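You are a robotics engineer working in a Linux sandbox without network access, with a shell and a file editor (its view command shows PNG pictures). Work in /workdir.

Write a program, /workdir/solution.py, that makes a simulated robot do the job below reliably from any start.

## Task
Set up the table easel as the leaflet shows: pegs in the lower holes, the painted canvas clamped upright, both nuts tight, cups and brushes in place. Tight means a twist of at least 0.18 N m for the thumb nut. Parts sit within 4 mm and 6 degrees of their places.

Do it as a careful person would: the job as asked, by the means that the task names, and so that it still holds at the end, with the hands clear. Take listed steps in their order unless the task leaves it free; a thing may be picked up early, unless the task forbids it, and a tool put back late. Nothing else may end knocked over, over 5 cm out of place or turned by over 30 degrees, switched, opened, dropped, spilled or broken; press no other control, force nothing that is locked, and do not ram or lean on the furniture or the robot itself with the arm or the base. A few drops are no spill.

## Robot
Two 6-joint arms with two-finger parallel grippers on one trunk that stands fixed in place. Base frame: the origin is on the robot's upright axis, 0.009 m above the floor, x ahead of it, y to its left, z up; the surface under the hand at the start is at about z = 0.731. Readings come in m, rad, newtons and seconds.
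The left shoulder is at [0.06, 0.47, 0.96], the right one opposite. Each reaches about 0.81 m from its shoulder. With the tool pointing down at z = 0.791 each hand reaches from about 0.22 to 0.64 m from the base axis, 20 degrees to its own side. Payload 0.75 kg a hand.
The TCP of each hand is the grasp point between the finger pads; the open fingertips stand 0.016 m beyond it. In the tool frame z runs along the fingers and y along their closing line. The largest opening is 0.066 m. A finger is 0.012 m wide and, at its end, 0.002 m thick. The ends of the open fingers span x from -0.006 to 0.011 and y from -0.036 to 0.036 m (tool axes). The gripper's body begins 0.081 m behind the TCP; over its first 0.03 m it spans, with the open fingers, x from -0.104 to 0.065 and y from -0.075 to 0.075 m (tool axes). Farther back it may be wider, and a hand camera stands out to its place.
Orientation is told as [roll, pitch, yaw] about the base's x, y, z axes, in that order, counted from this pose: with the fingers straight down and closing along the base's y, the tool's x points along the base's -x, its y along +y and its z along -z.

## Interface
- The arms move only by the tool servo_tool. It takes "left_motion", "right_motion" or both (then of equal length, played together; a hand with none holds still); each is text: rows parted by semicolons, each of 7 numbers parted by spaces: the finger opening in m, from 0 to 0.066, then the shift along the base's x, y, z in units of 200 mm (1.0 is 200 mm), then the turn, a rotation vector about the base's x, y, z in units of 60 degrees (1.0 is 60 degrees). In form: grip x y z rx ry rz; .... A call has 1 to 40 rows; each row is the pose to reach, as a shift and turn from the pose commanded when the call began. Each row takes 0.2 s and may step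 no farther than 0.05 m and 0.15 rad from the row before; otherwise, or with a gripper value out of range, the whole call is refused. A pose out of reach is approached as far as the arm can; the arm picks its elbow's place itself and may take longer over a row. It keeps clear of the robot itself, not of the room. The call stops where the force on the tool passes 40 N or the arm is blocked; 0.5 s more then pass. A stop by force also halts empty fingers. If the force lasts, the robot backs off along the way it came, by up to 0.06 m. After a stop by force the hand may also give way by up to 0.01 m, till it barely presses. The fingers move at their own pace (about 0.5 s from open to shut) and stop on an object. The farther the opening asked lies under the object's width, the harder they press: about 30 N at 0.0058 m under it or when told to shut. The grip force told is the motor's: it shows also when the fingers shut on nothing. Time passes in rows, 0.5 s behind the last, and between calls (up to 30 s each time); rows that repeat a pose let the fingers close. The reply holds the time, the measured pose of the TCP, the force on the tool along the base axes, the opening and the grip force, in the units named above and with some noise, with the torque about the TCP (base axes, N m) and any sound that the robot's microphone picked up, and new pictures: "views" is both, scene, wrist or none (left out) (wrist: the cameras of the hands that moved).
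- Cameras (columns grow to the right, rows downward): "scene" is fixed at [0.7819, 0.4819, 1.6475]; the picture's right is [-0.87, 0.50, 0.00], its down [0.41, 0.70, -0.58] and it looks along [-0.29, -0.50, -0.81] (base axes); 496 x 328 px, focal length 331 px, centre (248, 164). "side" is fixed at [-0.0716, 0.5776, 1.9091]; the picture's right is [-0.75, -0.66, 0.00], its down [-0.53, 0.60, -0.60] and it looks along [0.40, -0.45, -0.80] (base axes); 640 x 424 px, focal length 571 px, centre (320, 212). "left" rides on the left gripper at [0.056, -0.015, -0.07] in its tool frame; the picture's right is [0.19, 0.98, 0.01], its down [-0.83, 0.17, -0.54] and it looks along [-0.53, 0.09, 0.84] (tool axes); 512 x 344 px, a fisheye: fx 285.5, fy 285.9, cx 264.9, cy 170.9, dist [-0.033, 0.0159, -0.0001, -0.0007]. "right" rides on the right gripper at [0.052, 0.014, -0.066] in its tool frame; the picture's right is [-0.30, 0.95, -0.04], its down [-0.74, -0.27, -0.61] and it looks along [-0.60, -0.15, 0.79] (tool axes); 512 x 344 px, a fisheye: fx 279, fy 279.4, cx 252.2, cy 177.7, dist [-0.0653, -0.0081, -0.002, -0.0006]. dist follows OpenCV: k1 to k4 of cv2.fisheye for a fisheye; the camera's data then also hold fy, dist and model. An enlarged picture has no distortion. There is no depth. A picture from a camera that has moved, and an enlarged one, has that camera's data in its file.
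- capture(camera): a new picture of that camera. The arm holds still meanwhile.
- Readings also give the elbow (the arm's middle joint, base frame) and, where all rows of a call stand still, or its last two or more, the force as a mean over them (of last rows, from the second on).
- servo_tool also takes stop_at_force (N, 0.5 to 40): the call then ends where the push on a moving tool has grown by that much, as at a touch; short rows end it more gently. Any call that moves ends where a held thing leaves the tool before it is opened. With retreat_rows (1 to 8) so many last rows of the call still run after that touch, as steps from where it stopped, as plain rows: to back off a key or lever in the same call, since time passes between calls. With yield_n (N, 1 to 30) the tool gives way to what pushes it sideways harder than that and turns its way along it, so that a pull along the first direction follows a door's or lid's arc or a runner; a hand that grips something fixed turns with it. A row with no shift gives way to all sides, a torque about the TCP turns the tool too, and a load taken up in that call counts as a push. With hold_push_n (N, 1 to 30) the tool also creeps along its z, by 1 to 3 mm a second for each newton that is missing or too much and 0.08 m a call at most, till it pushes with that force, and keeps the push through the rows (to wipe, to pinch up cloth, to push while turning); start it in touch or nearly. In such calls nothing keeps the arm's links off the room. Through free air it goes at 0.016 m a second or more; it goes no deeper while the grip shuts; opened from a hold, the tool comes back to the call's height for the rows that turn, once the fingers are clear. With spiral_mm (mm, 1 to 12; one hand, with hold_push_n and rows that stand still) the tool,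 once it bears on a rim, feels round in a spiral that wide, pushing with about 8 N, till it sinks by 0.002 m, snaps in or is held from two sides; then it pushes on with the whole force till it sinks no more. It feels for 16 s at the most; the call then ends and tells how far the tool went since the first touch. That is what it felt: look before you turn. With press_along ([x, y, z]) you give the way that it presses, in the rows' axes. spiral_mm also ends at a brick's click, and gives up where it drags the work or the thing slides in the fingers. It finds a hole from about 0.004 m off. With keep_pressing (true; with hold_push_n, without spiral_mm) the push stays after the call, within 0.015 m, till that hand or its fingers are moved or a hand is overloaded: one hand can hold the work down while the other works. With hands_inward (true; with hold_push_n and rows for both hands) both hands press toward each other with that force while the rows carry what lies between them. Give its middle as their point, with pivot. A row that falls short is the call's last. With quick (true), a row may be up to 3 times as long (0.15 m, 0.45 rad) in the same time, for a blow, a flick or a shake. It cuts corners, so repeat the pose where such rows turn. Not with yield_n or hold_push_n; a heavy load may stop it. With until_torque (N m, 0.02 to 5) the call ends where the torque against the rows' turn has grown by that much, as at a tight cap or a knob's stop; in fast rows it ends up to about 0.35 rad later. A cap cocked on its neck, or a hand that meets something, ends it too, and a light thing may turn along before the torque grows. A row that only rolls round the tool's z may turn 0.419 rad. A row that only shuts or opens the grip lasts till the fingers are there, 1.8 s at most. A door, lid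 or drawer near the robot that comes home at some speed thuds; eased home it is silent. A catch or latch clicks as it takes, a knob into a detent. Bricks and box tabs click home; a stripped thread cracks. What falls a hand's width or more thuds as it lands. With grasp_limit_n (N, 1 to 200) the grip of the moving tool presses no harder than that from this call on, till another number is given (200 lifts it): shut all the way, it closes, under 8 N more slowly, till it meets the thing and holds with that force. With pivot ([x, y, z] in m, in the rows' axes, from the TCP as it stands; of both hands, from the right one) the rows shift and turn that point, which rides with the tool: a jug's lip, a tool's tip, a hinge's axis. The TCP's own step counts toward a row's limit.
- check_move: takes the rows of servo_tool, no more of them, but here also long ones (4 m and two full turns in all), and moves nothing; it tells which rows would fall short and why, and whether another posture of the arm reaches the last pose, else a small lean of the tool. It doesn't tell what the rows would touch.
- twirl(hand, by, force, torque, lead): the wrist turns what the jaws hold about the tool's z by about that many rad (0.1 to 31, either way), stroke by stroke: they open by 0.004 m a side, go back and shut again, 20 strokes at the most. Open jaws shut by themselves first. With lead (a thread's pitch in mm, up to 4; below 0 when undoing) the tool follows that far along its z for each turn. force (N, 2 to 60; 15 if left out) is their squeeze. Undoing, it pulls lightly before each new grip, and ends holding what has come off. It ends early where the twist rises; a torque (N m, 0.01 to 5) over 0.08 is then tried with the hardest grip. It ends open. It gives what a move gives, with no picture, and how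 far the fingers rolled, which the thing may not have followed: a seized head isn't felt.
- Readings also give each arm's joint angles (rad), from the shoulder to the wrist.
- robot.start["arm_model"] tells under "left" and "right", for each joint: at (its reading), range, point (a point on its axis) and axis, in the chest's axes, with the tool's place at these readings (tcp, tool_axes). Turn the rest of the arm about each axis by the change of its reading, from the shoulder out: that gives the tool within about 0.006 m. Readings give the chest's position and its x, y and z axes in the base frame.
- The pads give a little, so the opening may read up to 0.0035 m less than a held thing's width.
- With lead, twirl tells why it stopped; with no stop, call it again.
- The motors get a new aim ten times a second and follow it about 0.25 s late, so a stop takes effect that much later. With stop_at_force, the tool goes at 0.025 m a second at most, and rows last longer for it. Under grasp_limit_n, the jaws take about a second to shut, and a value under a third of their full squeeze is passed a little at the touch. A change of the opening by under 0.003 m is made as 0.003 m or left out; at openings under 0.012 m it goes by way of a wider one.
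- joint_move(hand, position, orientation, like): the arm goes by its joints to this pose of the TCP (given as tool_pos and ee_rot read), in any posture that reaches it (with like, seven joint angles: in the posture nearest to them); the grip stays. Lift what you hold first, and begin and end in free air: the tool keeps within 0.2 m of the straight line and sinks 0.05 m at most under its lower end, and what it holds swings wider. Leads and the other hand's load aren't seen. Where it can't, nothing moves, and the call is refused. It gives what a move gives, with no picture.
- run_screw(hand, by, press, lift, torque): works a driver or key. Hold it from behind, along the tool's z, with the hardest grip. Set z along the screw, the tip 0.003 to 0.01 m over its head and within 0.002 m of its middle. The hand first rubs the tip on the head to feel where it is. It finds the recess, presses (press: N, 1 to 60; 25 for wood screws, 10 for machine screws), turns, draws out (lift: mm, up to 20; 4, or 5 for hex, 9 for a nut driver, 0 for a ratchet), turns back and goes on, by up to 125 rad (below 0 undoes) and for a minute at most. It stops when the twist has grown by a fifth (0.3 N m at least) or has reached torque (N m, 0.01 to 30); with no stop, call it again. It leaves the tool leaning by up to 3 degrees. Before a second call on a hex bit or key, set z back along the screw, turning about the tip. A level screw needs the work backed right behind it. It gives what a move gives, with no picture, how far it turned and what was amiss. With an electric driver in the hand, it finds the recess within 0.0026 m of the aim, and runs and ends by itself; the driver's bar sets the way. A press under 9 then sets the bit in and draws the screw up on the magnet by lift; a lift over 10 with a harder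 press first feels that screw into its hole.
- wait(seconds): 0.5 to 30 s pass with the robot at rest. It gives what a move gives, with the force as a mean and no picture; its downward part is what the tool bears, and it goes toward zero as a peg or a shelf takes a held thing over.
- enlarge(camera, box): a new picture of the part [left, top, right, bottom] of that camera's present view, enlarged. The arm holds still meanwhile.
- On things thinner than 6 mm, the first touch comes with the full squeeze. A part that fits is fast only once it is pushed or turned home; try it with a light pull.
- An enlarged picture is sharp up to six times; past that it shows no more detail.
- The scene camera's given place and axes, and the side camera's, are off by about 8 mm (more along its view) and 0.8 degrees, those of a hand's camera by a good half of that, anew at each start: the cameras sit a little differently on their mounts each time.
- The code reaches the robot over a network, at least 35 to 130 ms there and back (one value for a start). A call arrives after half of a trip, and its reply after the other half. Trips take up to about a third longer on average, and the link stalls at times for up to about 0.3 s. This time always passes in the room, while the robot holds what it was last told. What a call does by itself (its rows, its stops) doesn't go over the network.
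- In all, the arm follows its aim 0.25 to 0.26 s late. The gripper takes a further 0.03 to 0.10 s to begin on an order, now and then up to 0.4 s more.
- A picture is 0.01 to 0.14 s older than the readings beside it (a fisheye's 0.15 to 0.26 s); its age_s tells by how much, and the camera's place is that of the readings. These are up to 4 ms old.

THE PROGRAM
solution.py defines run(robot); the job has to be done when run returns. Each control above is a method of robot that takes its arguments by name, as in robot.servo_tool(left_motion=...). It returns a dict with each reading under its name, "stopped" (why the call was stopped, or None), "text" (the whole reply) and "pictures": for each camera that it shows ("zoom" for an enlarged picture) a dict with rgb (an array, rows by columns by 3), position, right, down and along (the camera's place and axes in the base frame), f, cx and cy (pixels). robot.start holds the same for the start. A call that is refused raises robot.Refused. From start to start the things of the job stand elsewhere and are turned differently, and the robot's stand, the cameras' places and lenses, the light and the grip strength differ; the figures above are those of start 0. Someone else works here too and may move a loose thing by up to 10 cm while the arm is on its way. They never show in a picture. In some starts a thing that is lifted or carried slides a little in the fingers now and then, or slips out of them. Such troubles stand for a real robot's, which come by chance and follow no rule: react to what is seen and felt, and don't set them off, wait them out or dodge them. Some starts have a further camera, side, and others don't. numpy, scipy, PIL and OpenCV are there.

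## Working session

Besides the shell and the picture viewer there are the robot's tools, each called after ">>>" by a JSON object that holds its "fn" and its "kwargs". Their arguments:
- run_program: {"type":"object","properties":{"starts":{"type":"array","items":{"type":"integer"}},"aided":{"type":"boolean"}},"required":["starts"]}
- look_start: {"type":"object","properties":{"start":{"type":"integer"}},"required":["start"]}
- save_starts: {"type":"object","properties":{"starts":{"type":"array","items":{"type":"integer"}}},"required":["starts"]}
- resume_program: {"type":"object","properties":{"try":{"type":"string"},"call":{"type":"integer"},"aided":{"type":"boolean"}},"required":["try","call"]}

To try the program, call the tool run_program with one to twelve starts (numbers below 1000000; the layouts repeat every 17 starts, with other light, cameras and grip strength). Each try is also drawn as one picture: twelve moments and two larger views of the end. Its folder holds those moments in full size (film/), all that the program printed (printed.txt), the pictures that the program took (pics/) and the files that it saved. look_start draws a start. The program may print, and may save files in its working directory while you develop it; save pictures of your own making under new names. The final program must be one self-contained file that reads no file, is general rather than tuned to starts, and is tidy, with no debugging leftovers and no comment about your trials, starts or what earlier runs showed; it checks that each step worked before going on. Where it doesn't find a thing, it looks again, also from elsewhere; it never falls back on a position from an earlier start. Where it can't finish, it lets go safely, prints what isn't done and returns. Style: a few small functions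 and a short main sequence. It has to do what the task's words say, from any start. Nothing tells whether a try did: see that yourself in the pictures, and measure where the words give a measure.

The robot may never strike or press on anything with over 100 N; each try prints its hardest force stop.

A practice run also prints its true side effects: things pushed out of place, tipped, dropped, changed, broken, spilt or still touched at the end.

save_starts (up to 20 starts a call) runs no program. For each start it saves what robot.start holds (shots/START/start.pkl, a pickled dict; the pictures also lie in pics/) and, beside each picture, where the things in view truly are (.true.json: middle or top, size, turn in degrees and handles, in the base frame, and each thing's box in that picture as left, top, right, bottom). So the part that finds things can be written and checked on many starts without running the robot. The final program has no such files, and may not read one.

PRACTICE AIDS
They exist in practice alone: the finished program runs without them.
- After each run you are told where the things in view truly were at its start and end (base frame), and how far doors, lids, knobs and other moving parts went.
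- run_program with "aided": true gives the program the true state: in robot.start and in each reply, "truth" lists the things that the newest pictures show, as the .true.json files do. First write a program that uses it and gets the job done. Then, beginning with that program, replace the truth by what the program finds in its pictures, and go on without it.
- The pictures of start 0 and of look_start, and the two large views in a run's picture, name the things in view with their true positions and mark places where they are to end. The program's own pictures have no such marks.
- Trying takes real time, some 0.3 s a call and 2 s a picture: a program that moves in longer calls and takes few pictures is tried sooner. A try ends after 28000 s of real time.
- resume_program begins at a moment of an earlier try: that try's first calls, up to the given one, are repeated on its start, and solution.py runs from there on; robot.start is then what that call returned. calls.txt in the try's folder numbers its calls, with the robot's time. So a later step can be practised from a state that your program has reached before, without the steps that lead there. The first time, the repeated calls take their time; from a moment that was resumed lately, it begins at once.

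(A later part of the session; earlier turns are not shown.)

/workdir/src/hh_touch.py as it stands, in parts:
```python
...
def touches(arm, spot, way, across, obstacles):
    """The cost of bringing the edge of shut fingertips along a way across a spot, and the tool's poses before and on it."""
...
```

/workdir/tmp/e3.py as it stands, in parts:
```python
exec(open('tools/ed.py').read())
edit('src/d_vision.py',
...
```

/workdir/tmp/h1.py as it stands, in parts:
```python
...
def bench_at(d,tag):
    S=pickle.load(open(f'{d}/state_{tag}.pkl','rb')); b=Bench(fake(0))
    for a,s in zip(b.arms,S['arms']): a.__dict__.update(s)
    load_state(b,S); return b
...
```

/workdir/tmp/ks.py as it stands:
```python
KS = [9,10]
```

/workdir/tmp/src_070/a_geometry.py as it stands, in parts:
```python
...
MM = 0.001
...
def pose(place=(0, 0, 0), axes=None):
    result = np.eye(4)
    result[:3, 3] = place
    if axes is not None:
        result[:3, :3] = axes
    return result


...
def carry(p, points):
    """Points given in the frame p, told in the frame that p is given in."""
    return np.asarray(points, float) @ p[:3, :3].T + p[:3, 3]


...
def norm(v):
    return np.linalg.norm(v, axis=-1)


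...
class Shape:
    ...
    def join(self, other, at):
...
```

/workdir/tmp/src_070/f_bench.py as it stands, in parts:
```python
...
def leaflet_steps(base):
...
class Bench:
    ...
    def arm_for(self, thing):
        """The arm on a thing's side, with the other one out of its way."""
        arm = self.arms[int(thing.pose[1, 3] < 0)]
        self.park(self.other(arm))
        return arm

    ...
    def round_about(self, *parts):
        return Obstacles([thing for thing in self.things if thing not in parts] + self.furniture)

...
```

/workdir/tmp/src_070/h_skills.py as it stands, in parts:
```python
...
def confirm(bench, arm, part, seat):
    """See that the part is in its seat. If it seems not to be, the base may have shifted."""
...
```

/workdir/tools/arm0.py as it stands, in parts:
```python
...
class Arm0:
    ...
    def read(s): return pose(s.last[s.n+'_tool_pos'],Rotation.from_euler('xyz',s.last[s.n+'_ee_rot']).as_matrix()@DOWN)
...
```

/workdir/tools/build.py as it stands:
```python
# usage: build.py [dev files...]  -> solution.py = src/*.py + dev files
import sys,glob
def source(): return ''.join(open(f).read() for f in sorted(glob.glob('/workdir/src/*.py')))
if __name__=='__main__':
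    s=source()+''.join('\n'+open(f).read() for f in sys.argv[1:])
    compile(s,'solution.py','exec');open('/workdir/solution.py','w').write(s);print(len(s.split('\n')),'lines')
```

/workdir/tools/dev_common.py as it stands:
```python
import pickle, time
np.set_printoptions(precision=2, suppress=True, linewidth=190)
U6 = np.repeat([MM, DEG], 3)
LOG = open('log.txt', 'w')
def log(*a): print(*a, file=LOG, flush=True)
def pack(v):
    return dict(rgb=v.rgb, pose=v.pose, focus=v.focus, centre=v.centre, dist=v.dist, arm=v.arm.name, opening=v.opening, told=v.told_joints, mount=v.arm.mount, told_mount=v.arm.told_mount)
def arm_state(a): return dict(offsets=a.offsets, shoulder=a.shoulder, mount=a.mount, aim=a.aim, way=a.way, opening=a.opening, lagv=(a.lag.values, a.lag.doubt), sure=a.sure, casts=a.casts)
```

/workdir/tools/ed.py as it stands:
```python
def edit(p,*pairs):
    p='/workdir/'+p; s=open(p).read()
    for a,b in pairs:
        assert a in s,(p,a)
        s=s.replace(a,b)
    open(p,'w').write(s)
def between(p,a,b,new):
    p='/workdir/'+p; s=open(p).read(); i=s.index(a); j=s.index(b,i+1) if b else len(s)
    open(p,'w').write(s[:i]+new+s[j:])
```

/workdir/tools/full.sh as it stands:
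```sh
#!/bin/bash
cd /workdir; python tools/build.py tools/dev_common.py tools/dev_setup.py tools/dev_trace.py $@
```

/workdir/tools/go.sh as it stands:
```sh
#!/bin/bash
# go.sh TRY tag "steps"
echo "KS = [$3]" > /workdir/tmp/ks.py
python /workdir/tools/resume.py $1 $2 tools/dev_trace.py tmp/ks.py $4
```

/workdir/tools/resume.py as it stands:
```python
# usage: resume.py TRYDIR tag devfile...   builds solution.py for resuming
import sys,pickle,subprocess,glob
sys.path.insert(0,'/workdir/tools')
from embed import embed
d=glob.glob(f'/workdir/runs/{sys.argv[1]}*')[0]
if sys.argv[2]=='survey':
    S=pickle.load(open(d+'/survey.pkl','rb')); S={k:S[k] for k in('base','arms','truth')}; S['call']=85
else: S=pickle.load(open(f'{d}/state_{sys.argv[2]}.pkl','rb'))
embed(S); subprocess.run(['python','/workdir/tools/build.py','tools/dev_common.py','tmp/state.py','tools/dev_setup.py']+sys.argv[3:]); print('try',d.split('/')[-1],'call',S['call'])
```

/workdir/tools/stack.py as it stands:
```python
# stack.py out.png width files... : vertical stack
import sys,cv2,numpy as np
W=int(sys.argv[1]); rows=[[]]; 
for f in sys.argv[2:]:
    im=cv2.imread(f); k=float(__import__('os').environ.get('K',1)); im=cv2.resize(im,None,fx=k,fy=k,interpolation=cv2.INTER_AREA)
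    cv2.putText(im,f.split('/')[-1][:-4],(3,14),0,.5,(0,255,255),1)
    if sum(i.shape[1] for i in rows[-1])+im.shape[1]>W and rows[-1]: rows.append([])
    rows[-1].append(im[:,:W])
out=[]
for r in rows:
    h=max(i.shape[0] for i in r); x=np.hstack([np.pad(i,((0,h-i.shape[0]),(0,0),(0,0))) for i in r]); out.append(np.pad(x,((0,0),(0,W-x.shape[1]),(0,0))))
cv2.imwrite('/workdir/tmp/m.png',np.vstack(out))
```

```bash
cd /workdir && cat src/c_arm.py; cat tools/dev_trace.py
```

```text
# ---------------------------------------------------------------- arms

TOOL_DOWN = np.diag([-1.0, 1.0, -1.0])
UPPER_ARM, FOREARM, HAND = np.array([0.0596, 0.0, 0.3]), 0.3, 0.1997
LOWEST = np.array([-2.6, -1.6, 0.4, -2.95, 0.22, -2.97])
HIGHEST = np.array([2.6, 1.17, 2.9, 2.95, 2.1, 2.97])
STIFFNESS = np.array([60, 265, 227, 78, 60, 20])       # of the joints, in N m per rad
WIDE_OPEN = 0.066
FREE_SIGHT = turn(-Y * 17 * DEG)        # the middle of what a hand camera sees past its fingers


def hinge(axis, angles, place=(0, 0, 0)):
    """Poses at one place, turned about the y (1) or z (2) axis by each of the angles."""
    poses = np.tile(pose(place), np.shape(angles) + (1, 1))
    a, b = (axis + 1) % 3, (axis + 2) % 3
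    poses[..., a, a] = poses[..., b, b] = np.cos(angles)
    poses[..., b, a] = np.sin(angles)
    poses[..., a, b] = -np.sin(angles)
    return poses


def links(joints, shoulder):
    """Poses of the forearm, the wrist's two links and the tool."""
    q = np.moveaxis(np.asarray(joints), -1, 0)
    forearm = hinge(2, q[0], shoulder) @ hinge(1, q[1]) @ hinge(1, q[2], UPPER_ARM)
    fork = forearm @ hinge(2, q[3], Z * FOREARM)
    wrist = fork @ hinge(1, q[4])
    return forearm, fork, wrist, wrist @ hinge(2, q[5], Z * HAND)


def joints_for(tools, shoulder):
    """Joints that give these tool poses, with the elbow up and the wrist bent forward."""
    wrist = tools[..., :3, 3] - HAND * tools[..., :3, 2] - shoulder
    upper, crank = norm(UPPER_ARM), np.arctan2(UPPER_ARM[0], UPPER_ARM[2])
    bend = np.arccos(np.clip((norm(wrist) ** 2 - upper ** 2 - FOREARM ** 2) / (2 * upper * FOREARM), -1, 1))
    waist = np.arctan2(wrist[..., 1], wrist[..., 0])
    lean = (np.arctan2(norm(wrist[..., :2]), wrist[..., 2]) - crank
            - np.arctan2(FOREARM * np.sin(bend), upper + FOREARM * np.cos(bend)))
    rest = hinge(1, -lean - bend - crank) @ hinge(2, -waist) @ tools
    return np.stack([waist, lean, bend + crank, np.arctan2(rest[..., 1, 2], rest[..., 0, 2]),
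                     np.arccos(np.clip(rest[..., 2, 2], -1, 1)),
                     np.arctan2(rest[..., 2, 1], -rest[..., 2, 0])], -1)


def leeway(joints):
    """How far (rad) the joint nearest to a limit is from it."""
    return np.minimum(joints - LOWEST, HIGHEST - joints).min(-1)


def mechanics(joints):
    """The tool's twist for a turn of each joint, and gravity's torque (N m) on each."""
    forearm, fork, _, tool = links(joints + np.vstack([np.zeros(6), np.eye(6) * 1e-5]), np.zeros(3))
    height = 0.9 * forearm[:, 2, 3] + 0.95 * fork[:, 2, 3] + 0.35 * tool[:, 2, 3]
    spin = (tool[1:, :3, :3] @ tool[0, :3, :3].T)[:, (2, 0, 1), (1, 2, 0)]
    return np.c_[tool[1:, :3, 3] - tool[0, :3, 3], spin].T / 1e-5, 9.81 * (height[1:] - height[0]) / 1e-5


class Lag:
    """How far each motor's aim lies from its joint, through sag and friction. It is learnt as the arm moves."""

    def __init__(self):
        # mrad for each joint: sag by load, friction, friction by load, and a rest that drifts
        self.values = np.ravel([(0, 2.5, 2.5, 15, 9, 0), (2.5, 7, 2.5, 3.5, 3, 3), (0, 1, 0.8, 0, 0, 0), [0] * 6]) / 1000
        self.doubt = np.diag(np.ravel([(0, 0.5, 0.8, 6, 6, 0), (1, 3, 2, 1, 1, 1), (0, 0.3, 0.6, 0, 0, 0), [1] * 6]) ** 2) / 1e6

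    def terms(self, joints, way):
        load = mechanics(joints)[1]
        return np.hstack([np.diag(term) for term in (load, way, way * abs(load), np.ones(6))])

    def __call__(self, joints, way):
        return self.terms(joints, way) @ self.values

    def learn(self, joints, way, seen, moved):
        """Take in the lag seen after the joints have moved by so much through free air."""
        scatter = np.linalg.solve(mechanics(joints)[0], np.diag(np.repeat([0.0008, 0.002], 3)))
        noise = scatter @ scatter.T + np.diag(np.where(moved * way > 0.003, 0.001, 0.03) ** 2)
        self.doubt[18:, 18:] += np.eye(6) * 1e-6 * min(norm(moved), 1)
        terms = self.terms(joints, way)
        gain = np.linalg.solve(terms @ self.doubt @ terms.T + noise, terms @ self.doubt).T
        self.values += gain @ np.clip(seen - terms @ self.values, -0.015, 0.015)
        self.doubt -= gain @ terms @ self.doubt


class Arm:
    """One arm. Its joints and poses are the true ones: the readings, corrected by calibrate()."""

    def __init__(self, robot, name, reply):
        self.robot, self.name, self.reply = robot, name, reply
        self.side = 1 if name == "left" else -1
        self.told_shoulder = np.add(robot.start["chest position"], robot.start["arm_model"][name]["point"][1])
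        self.lens = View(robot.start["pictures"][name])
        self.told_mount = inverse(self.told_tool()) @ self.lens.pose
        self.correct(np.zeros(15))
        self.lag, self.way, self.push = Lag(), np.zeros(6), np.zeros(6)
        self.aim, self.sure = self.told_joints(), False
        self.opening, self.casts = WIDE_OPEN, []

    def correct(self, errors):
        """Take over the offsets of the joints (6), the shoulder (3) and the camera (6)."""
        self.offsets = errors[:6]
        self.shoulder = self.told_shoulder + errors[6:9]
        self.mount = nudged(self.told_mount, errors[9:])

    def reading(self, what):
        return np.array(self.reply[f"{self.name}_{what}"])

    def told_tool(self):
        return pose(self.reading("tool_pos"), Rotation.from_euler("xyz", self.reading("ee_rot")).as_matrix() @ TOOL_DOWN)

    def told_joints(self):
        return joints_for(self.told_tool(), self.told_shoulder)

    @property
    def joints(self):
        return self.told_joints() + self.offsets

    @property
    def pose(self):
        return self.tool_at(self.joints)

    def tool_at(self, joints):
        return links(joints, self.shoulder)[-1]

    def camera_for(self, told_joints):
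        return self.tool_at(told_joints + self.offsets) @ self.mount

    def solve(self, tools):
        return joints_for(np.asarray(tools), self.shoulder)

    def send(self, aims, **options):
        """Play motor aims as rows. Tells whether they ran to their end."""
        tools = links(np.array([self.aim, *aims]), self.told_shoulder)[-1]
        rows = [np.r_[self.opening, twist_to(tools[0], tool) / np.repeat([0.2, np.pi / 3], 3)] for tool in tools[1:]]
        text = "; ".join(" ".join(f"{value:.6f}" for value in row) for row in rows)
        self.reply.update(self.robot.servo_tool(**{f"{self.name}_motion": text}, **options))
        self.aim = aims[-1]
        ended = not self.reply["stopped"] and norm(tools[-1][:3, 3] - self.reading("tool_pos")) < 0.06
        if not ended:
            self.way, self.push = np.zeros((2, 6))
            self.aim, self.sure = self.aim_for(self.joints), False
        return ended

    def hop(self, aim):
        """Set the motors' aims outright. This scatters less than rows do, but is for small steps in free air."""
        tool = links(aim, self.told_shoulder)[-1]
        try:
            self.reply.update(self.robot.joint_move(
                hand=self.name, position=tool[:3, 3].tolist(), like=self.reading("joint angles").tolist(),
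                orientation=roll_pitch_yaw(tool[:3, :3] @ TOOL_DOWN)))
            self.aim, self.sure = aim, True
        except self.robot.Refused:
            self.send([aim])

    def aim_for(self, joints):
        return joints - self.offsets + self.lag(joints, self.way) + self.push @ mechanics(joints)[0] / STIFFNESS

    def bear(self, force, point):
        """From the next move on, push with this force at this point."""
        self.push = np.r_[force, np.cross(point - self.pose[:3, 3], force)]

    def relax(self):
        """Stop pressing on whatever the hand touches."""
        self.way, self.push = np.zeros((2, 6))
        self.follow([self.joints])

    def aims_along(self, path):
        """Motor aims that lead the joints along a path in spite of sag and friction."""
        held, aims = self.joints, []
        for joints in path:
            moves = abs(joints - held) > 0.0012
            self.way = np.where(moves, np.sign(joints - held), self.way)
            held = np.where(moves, joints, held)
            aims.append(self.aim_for(joints))
        return aims

    def in_rows(self, start, goals, step):
        """Joint values from start through the goals, no farther apart than step (m) at the tool."""
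        rows = []
        for goal in goals:
            tools = self.tool_at(np.linspace(start, goal, 21))
            shift = norm(np.diff(tools[:, :3, 3], axis=0)).max()
            swing = np.sqrt((np.diff(tools[:, :3, :3], axis=0) ** 2).sum((1, 2)).max() / 2)
            count = int(20 * max(shift / step, swing / min(3.2 * step + 0.04, 0.145))) + 1
            rows += list(np.linspace(start, goal, count + 1)[1:])
            start = goal
        return rows

    def follow(self, path, step=0.04, rows=20, **options):
        """Move through a list of joint values."""
        if not self.sure:
            self.hop(self.aim_for(self.joints))
        aims = self.aims_along(self.in_rows(self.joints, path, step))
        aims = self.in_rows(self.aim, aims, 0.049)
        return all(self.send(aims[first:first + rows], **options) for first in range(0, len(aims), rows))

    def learn(self, before):
        self.lag.learn(self.joints, self.way, self.aim - self.told_joints(), self.joints - before)

    def travel(self, path, step=0.04):
        """Move through free air, slowing down at the end."""
        before, goal = [self.joints, *path][-2:]
        near = [goal + (before - goal) * min(rest / abs(before - goal).max(), 1) for rest in (0.05, 0.012)]
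        done = self.follow([*path[:-1], *near, goal], step)
        if done:
            self.learn(before)
        return done

    def line(self, goal, step=0.01):
        """Joint values along a straight way from the tool's present pose."""
        start = self.pose
        twist = twist_to(start, goal)
        count = int(max(norm(twist[:3]), 0.2 * norm(twist[3:])) / step) + 1
        return self.solve([nudged(start, twist * (k + 1) / count) for k in range(count)])

    def slide(self, goal, step=0.01):
        return self.follow(self.line(goal), step)

    def settle(self, goal, direction, tip, within, tries=8):
        """Come up to the goal along a direction until a point of the tool is that near to its line."""
        joints = self.solve(goal)
        back = self.solve(shifted(goal, -direction * 0.004)) - joints
        back += np.sign(back) * np.maximum(0.006 - abs(back), 0)
        for _ in range(tries):
            miss = carry(self.pose, tip) - carry(goal, tip)
            if norm(np.cross(miss, direction)) < within and abs(miss @ direction) < 2 * MM:
                return True
            self.follow([joints + back])
            before, self.way = self.joints, -np.sign(back)
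            self.hop(self.aim_for(joints))
            self.learn(before)
        return False

    def grip(self, opening, **options):
        self.opening = opening
        self.send([self.aim] * 2, **options)

    def picture(self, box=None):
        """A picture from the hand camera, or an enlarged part of one, with the camera's true pose."""
        self.reply.update(self.robot.wait(seconds=0.5))
        if box is None:
            view = View(self.robot.capture(camera=self.name)["pictures"][self.name])
        else:
            view = View(self.robot.enlarge(camera=self.name, box=[int(v) for v in box])["pictures"]["zoom"])
        view.arm, view.opening = self, float(self.reading("width"))
        view.told_joints = joints_for(view.pose @ inverse(self.told_mount), self.told_shoulder)
        view.pose = self.camera_for(view.told_joints)
        mask_fingers(view, self.mount)
        return view
import sys, traceback, resource
MAIN = Bench
BENCH = []
def now(): return f"[{BENCH[0].arms[0].robot.n} t{BENCH[0].arms[0].reply['time_s']:.0f} cpu{time.process_time():.0f}]"
def callers(): return [f.name for f in traceback.extract_stack() if f.name not in ('wrap', 'callers', '<genexpr>', '<lambda>')]
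def wrap(owner, name):
    def deco(g):
        f = getattr(owner, name) if owner else globals()[name]
        def wrap(*a, **k): return g(f, *a, **k)
        setattr(owner, name, wrap) if owner else globals().__setitem__(name, wrap)
    return deco
@wrap(Trouble, '__init__')
def _(f, e, *a): f(e, *a); log('  TROUBLE', now(), a, [c for c in callers() if c != '_'][-6:])
@wrap(Bench, '__init__')
def _(f, b, r): BENCH[:] = [b]; f(b, r)
@wrap(Bench, 'refit')
def _(g, b, th, views, *a, **k):
    f = g(b, th, views, *a, **k); C = [c for c in callers() if c not in ('_', 'update', 'judge')]
    if 'likeliest' in C: return f
    if f.support < .68 or C[-1] in ('misplacement', 'line_up', 'update_hold', 'canvas_offset'): show(views, [(th.shape, f.pose)], C[-1] + '_' + th.name)
    if f.support < .62 or C[-1] in ('misplacement', 'update_hold', 'canvas_offset'): pickle.dump(dict(tag=C[-1], result=f.pose, views=[dict(pack(v), free=v.free, cast=v.cast, doubt=v.doubt) for v in views], name=th.name, pose=th.pose, a=a, k=k, things=[(t.name, t.pose) for t in b.things if t is not th], mat=b.mat.pose), open(f'fit{SHOTS[0]:03d}.pkl', 'wb'))
    log('   ', SHOTS[0], C[-1], th.name, 'moved', (twist_to(th.pose, f.pose) / U6).round(1), 'sup', round(f.support, 2), f.count, round(f.merit, 2)); return f
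@wrap(Bench, 'register')
def _(f, b, views, seat, part):
    if seat.name in ('nut', 'peg') and len(views) == 3: pickle.dump(dict(views=[dict(pack(v), free=v.free, cast=v.cast, doubt=v.doubt) for v in views], name=part.name, pose=part.pose, seat=seat.local, things=[(t.name, t.pose) for t in b.things if t is not part], mat=b.mat.pose), open(f'reg{SHOTS[0]:03d}.pkl', 'wb'))
    p = [v.pose[:3, 3].copy() for v in views]; f(b, views, seat, part); log('    register', *[f'{((v.pose[:3, 3] - q) / MM).round(1)}~{(np.diag(v.doubt)[:2] ** .5 / MM).round(1)}' for v, q in zip(views, p)])
@wrap(None, 'likeliest')
def _(f, b, g, name, *a):
    s, t = f(b, g, name, *a); log('  likeliest', name, a, round(s, 2), (t.pose[:3, 3] / MM).round(), round(yaw_of(t.pose) / DEG), 'tilt', round(np.arccos(min(t.pose[2, 2], 1)) / DEG)); return s, t
@wrap(Plan, '__init__')
def _(f, p, b, part, seat):
    f(p, b, part, seat); a, g = p.holds[p.first]; m = p.moves.get(p.first, [None])[0]
    log('  plan', now(), part.name, round(p.cost, 2), a.name, 'pad', (carry(g.tool, PAD) / MM).round(), 'z', g.tool[:3, 2], 'y', g.tool[:3, 1].round(), 'seat' if m is seat else ('stand', m.local[:3, 3].round(3).tolist()) if isinstance(m, Seat) else m)
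@wrap(Descent, 'sink')
def _(f, d, aside, force=0):
    p = d.place / MM; r = f(d, aside, force); log('    sink', (np.array(aside) / MM).round(1), force, p.round(1), '->', (d.place / MM).round(1), (twist_to(d.at, d.part.pose)[3:] @ d.axes / DEG).round(1), 'F', (d.arm.reading('wrist_force') @ d.axes).round(), 'w', round(d.arm.reading('width') / MM, 1), d.arm.reading('grasp_force'), now()); return r
@wrap(None, 'misplacement')
def _(f, b, arm, part, seat):
    r = f(b, arm, part, seat); log('  MISPLACED', part.name, (r / MM).round(1), 'tilt', round(np.arccos(min(1, part.pose[:3, 2] @ seat.pose[:3, 2])) / DEG, 1)); return r
@wrap(Winder, 'swing')
def _(f, w, *a, **k):
    r = f(w, *a, **k)
    if k:
        w.count = getattr(w, 'count', 0) + 1
        if not r or a[1] == 2 or w.count % 6 == 1: log('    stroke', w.count, w.arm.name, w.span, a, k['until_torque'], 'STOP' if not r else '', round(w.angle), ((carry(inverse(w.tool_at(w.angle)) @ w.arm.pose, PAD) - PAD) @ w.tool[:3, :3].T / MM).round(1), 'T', (w.arm.reading('ft_torque') @ w.home[:3, 2]).round(2), 'F', (w.arm.reading('wrist_force') @ w.home[:3, :3]).round(), w.arm.reading('width'), now())
    return r
@wrap(Winder, 'torque_at')
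def _(f, w, a):
    r = f(w, a); w.seen.append((r, w.arm.reading('width') / MM, norm(carry(w.arm.pose, PAD) - carry(w.tool_at(a), PAD)) / MM, np.cross(w.arm.pose[:3, 3] - carry(w.arm.pose, PAD), w.arm.reading('wrist_force')) @ w.home[:3, 2])); return r
@wrap(Winder, 'twist')
def _(f, w):
    w.seen = []; r = f(w); S = np.array(w.seen); log('    twist', round(r, 2), 'idle', (S[:9, 0] * 100).round().astype(int), 'T', (S[9:, 0] * 100).round().astype(int), 'w', (S[9:, 1] * 10 - 250).round().astype(int), 'drift', S[9:, 2].max().round(1), 'lever', (S[9:, 3] - np.median(S[:9, 3]))[S[9:, 0].argmax()].round(2), now()); return r
@wrap(None, 'press')
def _(f, a, way): n = a.robot.n; r = f(a, way); log('  press', r, a.robot.n - n, (twist_to(a.on, a.pose)[:3] / MM).round(1), a.reading('wrist_force')); return r
@wrap(None, 'edge_shift')
def _(f, b, v, p): r = f(b, v, p); log('    edge', round(r / MM, 1)); show([v], [(p.shape, p.pose @ pose(X * np.nan_to_num(r)))], 'edge'); return r
@wrap(None, 'canvas_offset')
def _(f, b, c): r = f(b, c); log('  CANVAS', (carry(inverse(c.seat.pose), c.pose[:3, 3]) / MM).round(1)); return r
@wrap(Arm, 'travel')
def _(f, a, path, *k):
    r = f(a, path, *k); e = twist_to(a.tool_at(path[-1]), a.pose) / U6
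    if r and norm(e[:3]) > 6: log('  ASTRAY', now(), a.name, e.round(1), 'joints', ((a.joints - path[-1]) / DEG).round(1), 'at', (path[-1] / DEG).round(), callers()[-4:])
    return r
@wrap(None, 'install')
def _(f, b, seat, *a):
    k = sum(t.fitted for t in b.things); save(b, f's{k}'); log('STEP', k, seat.name, now()); return f(b, seat, *a)
@wrap(None, 'tighten')
def _(f, b, *a): save(b, f'n{sum(t.fitted for t in b.things)}'); return f(b, *a)
@wrap(None, 'touch')
def _(f, b, a, before, on): f(b, a, before, on); log('  touch', a.name, (unit(on[:3, 3] - before[:3, 3]) @ on[:3, :3]).round(2), (twist_to(on, a.pose)[:3] / MM).round(1), a.reading('wrist_force'), now()); a.on = on
@wrap(Winder, 'wind')
def _(f, w):
    a = BENCH[0].other(w.arm); tell = lambda: log('  helper', (twist_to(a.on, a.pose)[:3] / MM).round(1), a.reading('wrist_force'))
    tell(); r = f(w); tell(); return r
@wrap(None, 'withdraw')
def _(f, b):
    save(b, 'end'); f(b); print('fitted', sum(t.fitted for t in b.things), now(), 'MB', resource.getrusage(0).ru_maxrss // 1000)
@wrap(None, 'take_stock')
def _(f, b, *a):
    E = np.array([twist_to(b.base.pose, v.pose @ s) / U6 for v, s, k in b.sightings]); log('SURVEY', len(E), np.sqrt((E ** 2).mean(0)), now()); f(b, *a)
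@wrap(None, 'run')
def _(f, robot):
    try:
        if 'STATE' not in globals(): return f(Counted(robot))
        b = resumed(robot); S = leaflet_steps(b.base)
        for t in b.things:
            if t.holder is b.base: t.seat = min((s for s in S if s.name == t.name), key=lambda s: norm(s.pose[:3, 3] - t.pose[:3, 3]))
        try:
            for k in KS:
                if k == 16: go_over(b); continue
                if k == 17: canvas_offset(b, b.fitted('canvas')); continue
                part = next((t for t in b.things if t.holder is b.base and t.seat is S[k]), None)
                if part and part.name == 'nut': part.fitted = False; tighten(b, part, S[k]); part.fitted = True
                elif not part: install(b, S[k])
        except Trouble as e: print(e)
        withdraw(b)
    except Exception: log(traceback.format_exc()); raise
```

```bash
cd /workdir && grep -n "def strain" -A16 src/*.py | cut -d- -f3- ; grep -n "^LOOSE\|^FINGERTIP\|^PAD\|^STAND_OFF\|^ON_TABLE" src/*.py; cat > tmp/h3.py <<'E'
import sys; sys.path.insert(0,'/workdir/tmp')
from h1 import *
for d in sorted(glob.glob('/workdir/runs/066_*')+glob.glob('/workdir/runs/070_*')):
    out=[]
    b=bench_at(d,'end'); S=leaflet_steps(b.base)
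    for k in (3,4):
        H=S[k].pose; peg=min((t for t in b.things if t.name=='peg'),key=lambda t:norm(t.pose[:3,3]-H[:3,3]))
        for ax,dn in ((0,0),(0,3),(1,4)):
            R=[touches(a,carry(H,(0,-dn*MM,.034)),-H[:3,2],H[:3,ax],b.round_about(peg)) for a in b.arms]
            out.append('/'.join(f'{c:.1f}' for c,_ in R))
        out.append('|')
    print(d[-3:],int(d[-3:].strip('t'))%17,H[:3,1].round(1),*out,flush=True)
E
python tmp/h3.py
```

```text
src/ee_grips.py:107:def strain(arm, tools, obstacles, opening):
    """How awkward each series of tool poses (last axis) is: infinite if out of reach or too near to something."""
    joints = arm.solve(tools)
    spare = leeway(joints).min(-1)
    fine = (spare > 0.005) & (abs(np.diff(joints, axis=-2)).max((-1, -2)) < 1.2)
    gap = obstacles.gap(arm_beads(arm, joints[fine], padded(hand_beads(arm, opening)))).min(-1, initial=1)
    costs = np.full(spare.shape, np.inf)
    costs[fine] = 0.08 / (spare[fine] + 0.025) + np.interp(gap / MM, (-1, 1, 3, 12), (3.5, 0.6, 0.25, 0.05), left=np.inf)
    return costs


def best_poses(arm, grips, choices, extra, leave, room, obstacles):
    """For each grip the least cost of holding the part at one of its choices of pose, and that pose.

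    leave holds the shifts by which the part comes or goes."""
    at = choices @ np.array([grip.tool for grip in grips])[:, None]
    series = np.stack([at @ STAND_OFF, at] + [pose(shift) @ at for shift in leave], 2)
src/d_vision.py:5:ON_TABLE = [0.005, 0.005, 1e-5, 1e-5, 1e-5, 0.03]
src/ee_grips.py:5:PAD = np.array([1.5, 0, 13]) * MM       # where the fingers bear on a thing, in the tool's frame
src/ee_grips.py:6:FINGERTIP = np.array([(-6.5, 0, 16), (9.5, 0, 16)]) * MM
src/ee_grips.py:7:STAND_OFF = pose(-Z * 0.03)
src/g_search.py:8:LOOSE = [0.005] * 3 + [0.05, 0.05, 0.15]
src/h_skills.py:8:LOOSE_GRIP = 7                  # a tighter one may wedge an upright in its holder
102 0 [0.2 0.  1. ] inf/inf 2.9/3.0 inf/inf | inf/3.0 inf/0.8 inf/3.6 |
103 1 [ 0.2 -0.   1. ] 3.2/3.2 1.1/1.0 3.7/3.7 | inf/inf inf/1.8 inf/inf |
107 5 [ 0.2 -0.   1. ] inf/inf inf/inf inf/inf | inf/inf inf/inf inf/inf |
108 6 [-0.2  0.   1. ] inf/inf inf/inf inf/inf | inf/inf inf/inf inf/inf |
110 8 [0.2 0.  1. ] inf/inf inf/inf inf/inf | inf/inf inf/2.6 inf/inf |
114 12 [-0.2 -0.1  1. ] inf/inf inf/inf inf/inf | inf/inf inf/inf inf/inf |
116 14 [-0.2 -0.   1. ] inf/inf inf/inf inf/inf | inf/inf inf/inf inf/inf |
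118 16 [0.2 0.  1. ] inf/inf inf/inf inf/inf | inf/inf inf/inf inf/inf |
120 1 [ 0.2 -0.   1. ] 3.2/3.2 0.9/1.0 3.7/3.7 | inf/3.0 inf/0.8 inf/3.5 |
121 2 [0.2 0.  1. ] inf/inf inf/inf inf/inf | inf/inf inf/inf inf/inf |
122 3 [ 0.2 -0.   1. ] inf/inf inf/inf inf/inf | inf/inf inf/inf inf/inf |
125 6 [-0.2  0.   1. ] inf/inf inf/inf inf/inf | inf/inf inf/inf inf/inf |
130 11 [0.2 0.  1. ] inf/inf inf/inf inf/inf | inf/inf inf/inf inf/inf |
131 12 [-0.2 -0.1  1. ] inf/inf inf/inf inf/inf | inf/inf inf/inf inf/inf |
133 14 [-0.2 -0.   1. ] inf/inf inf/inf inf/inf | inf/inf inf/inf inf/inf |
134 15 [0.2 0.  1. ] inf/inf inf/inf inf/inf | inf/inf inf/inf inf/inf |
```

```bash
cd /workdir && python - <<'E'
exec(open('tools/ed.py').read())
edit('tools/dev_trace.py',("                if k == 17:","""                if k == 18:
                    for t in [t for t in b.things if t.name == 'peg']:
                        with contextlib.suppress(Trouble): confirm(b, b.arm_for(t), t, t.seat)
                    continue
                if k == 17:"""))
E
tools/go.sh 070_start133 n9 "18"
```

```text
2564 lines
try 070_start133 call 770
```

>>> {"fn": "resume_program", "kwargs": {"try": "070_start133", "call": 770}}

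```text
start 133: the program ran to its end; ended at 1437 s after 60 calls; force stops 0; side effects: none; picture: runs/073_start133/film.png
truly, at the start (base frame, m): easel base middle [0.423, -0.11, 0.786], turned 97.0 degrees; easel upright middle [0.552, 0.02, 0.873], turned 90.0 degrees; rest peg middle [0.271, -0.335, 0.772], turned -55.0 degrees; easel upright middle [0.552, -0.12, 0.873], turned 90.0 degrees; rest peg middle [0.282, -0.422, 0.772], turned 64.0 degrees; cross rail middle [0.327, 0.224, 0.762], turned 86.0 degrees; picture ledge middle [0.402, 0.194, 0.766], turned 91.0 degrees; top clamp middle [0.475, 0.216, 0.765], turned 98.0 degrees; head rail middle [0.581, 0.284, 0.761], turned -148.0 degrees; painted canvas middle [0.562, -0.355, 0.805], turned 90.0 degrees; dipper cup middle [0.296, -0.238, 0.774], turned 70.0 degrees; dipper cup middle [0.35, -0.536, 0.768], turned 12.0 degrees; blue stencil brush middle [0.442, -0.434, 0.816], turned -14.0 degrees; green stencil brush middle [0.484, -0.35, 0.811], turned 41.0 degrees; yellow stencil brush middle [0.462, -0.29, 0.806], turned 90.0 degrees; thumb nut middle [0.284, -0.154, 0.763], turned 24.0 degrees
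truly, at the end (base frame, m): easel base middle [0.422, -0.111, 0.786], turned 96.0 degrees; easel upright middle [0.399, -0.053, 0.896], turned 96.0 degrees; rest peg middle [0.432, -0.17, 0.838], turned -120.0 degrees; easel upright middle [0.413, -0.172, 0.896], turned 96.0 degrees; rest peg middle [0.419, -0.05, 0.838], turned -95.0 degrees; cross rail middle [0.419, -0.112, 0.821], turned 96.0 degrees; picture ledge middle [0.423, -0.111, 0.855], turned 96.0 degrees; top clamp middle [0.401, -0.114, 0.96], turned 96.0 degrees; head rail middle [0.387, -0.114, 0.994], turned 96.0 degrees; painted canvas middle [0.417, -0.111, 0.908], turned 96.0 degrees; dipper cup middle [0.296, -0.238, 0.774], turned 70.0 degrees; dipper cup middle [0.35, -0.536, 0.768], turned 12.0 degrees; blue stencil brush middle [0.442, -0.434, 0.816], turned -14.0 degrees; green stencil brush middle [0.484, -0.35, 0.811], turned 41.0 degrees; yellow stencil brush middle [0.462, -0.29, 0.806], turned 90.0 degrees; thumb nut middle [0.391, -0.175, 1.014], turned 128.0 degrees
fitted 8 [830 t1437 cpu11] MB 305
```

```bash
cd /workdir; cat runs/073_start133/log.txt; ls runs/073_start133; K=0.7 python tools/stack.py 1420 $(ls runs/073_start133/*misplacement* | head -6)
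```

```text
    register [-1.  -0.7 -0. ]~[0.4 0.5] [0. 0. 0.]~[1.9 1.9]
    1 misplacement peg moved [ 0.  0.  0. -0.  0. -0.] sup 0.0 0 0.0
    1 find_base base moved [-0.3  0.4  0.   0.  -0.   0.1] sup 0.91 254 0.95
    register [-1.2 -0.2 -0.1]~[0.5 0.5] [0. 0. 0.]~[1.9 1.9]
    2 misplacement peg moved [ 0.  0.  0. -0. -0. -0.] sup 0.0 0 0.0
    2 find_base base moved [ 0.7 -0.3 -0.  -0.   0.  -0. ] sup 0.83 458 0.88
    register [-0.9 -0.1 -0.1]~[0.5 0.4] [0. 0. 0.]~[1.9 1.9]
    3 misplacement peg moved [ 0.  0.  0.  0. -0. -0.] sup 0.0 0 0.0
    3 find_base base moved [ 0.3  0.2 -0.  -0.   0.  -0. ] sup 0.95 285 0.97
  TROUBLE [804 t1395 cpu7] ('the peg has not stayed in its place',) ['_run_module_as_main', '_run_code', '<module>', 'confirm', 'misplacement']
    register [0. 0. 0.]~[1.9 1.9] [0. 0. 0.]~[1.9 1.9]
    4 misplacement peg moved [  1.2 -12.4   0.9  -0.6  -0.1   0. ] sup 0.39 18 0.53
    4 find_base base moved [-1.   1.2  0.  -0.   0.  -0. ] sup 0.81 257 0.88
    register [0. 0. 0.]~[1.9 1.9] [0.9 0.2 0.4]~[1.5 0.8]
    5 misplacement peg moved [  3.  -12.2   0.9  -0.4  -0.1   0.2] sup 0.43 18 0.5
    5 find_base base moved [-0.1 -0.3  0.   0.  -0.   0. ] sup 0.93 166 0.94
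    register [0.6 0.2 0.2]~[1.5 1.7] [0. 0. 0.]~[1.9 1.9]
    6 misplacement peg moved [ 0.2 -0.4 -1.4 -0.   0.7  0.1] sup 0.65 15 0.82
  MISPLACED peg [-0.4 -1.4 -0.1] tilt 0.7
STATE end call 829 time 1432.7
calls.txt
film
film.png
fit001.pkl
fit002.pkl
fit003.pkl
fit004.pkl
fit005.pkl
fit006.pkl
log.txt
pics
printed.txt
solution.py
state_end.pkl
v001_misplacement_peg.jpg
v002_misplacement_peg.jpg
v003_misplacement_peg.jpg
v004_misplacement_peg.jpg
v005_misplacement_peg.jpg
v006_misplacement_peg.jpg
```

View /workdir/tmp/m.png

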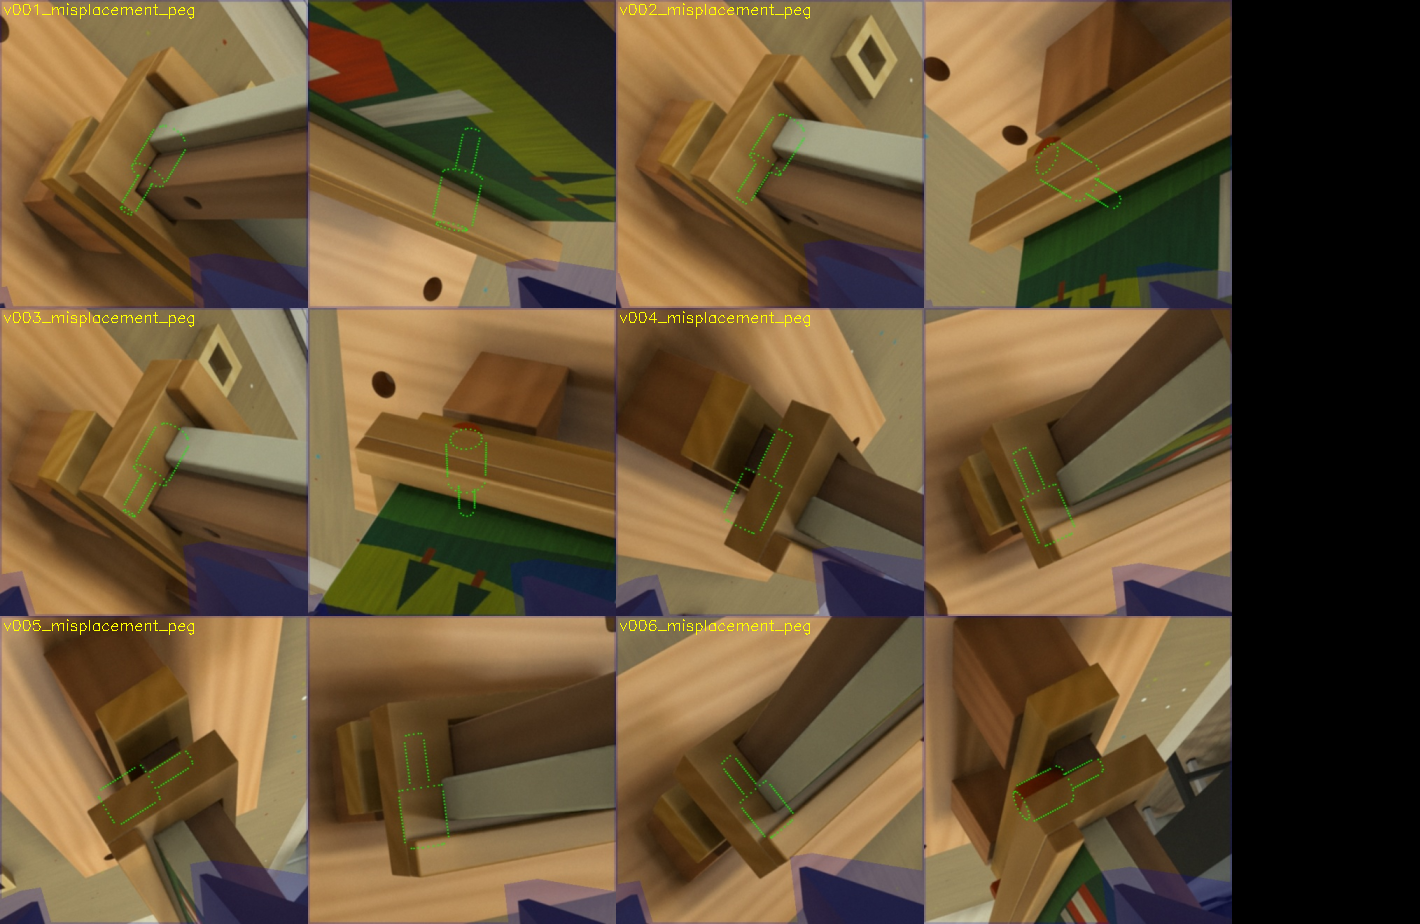

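```bash
cd /workdir && rm -rf tmp/src_074 && cp -r src tmp/src_074 && tools/full.sh && df -h /workdir | tail -1
```

```text
2559 lines
/dev/vda        252G   19G   63G  23% /
```

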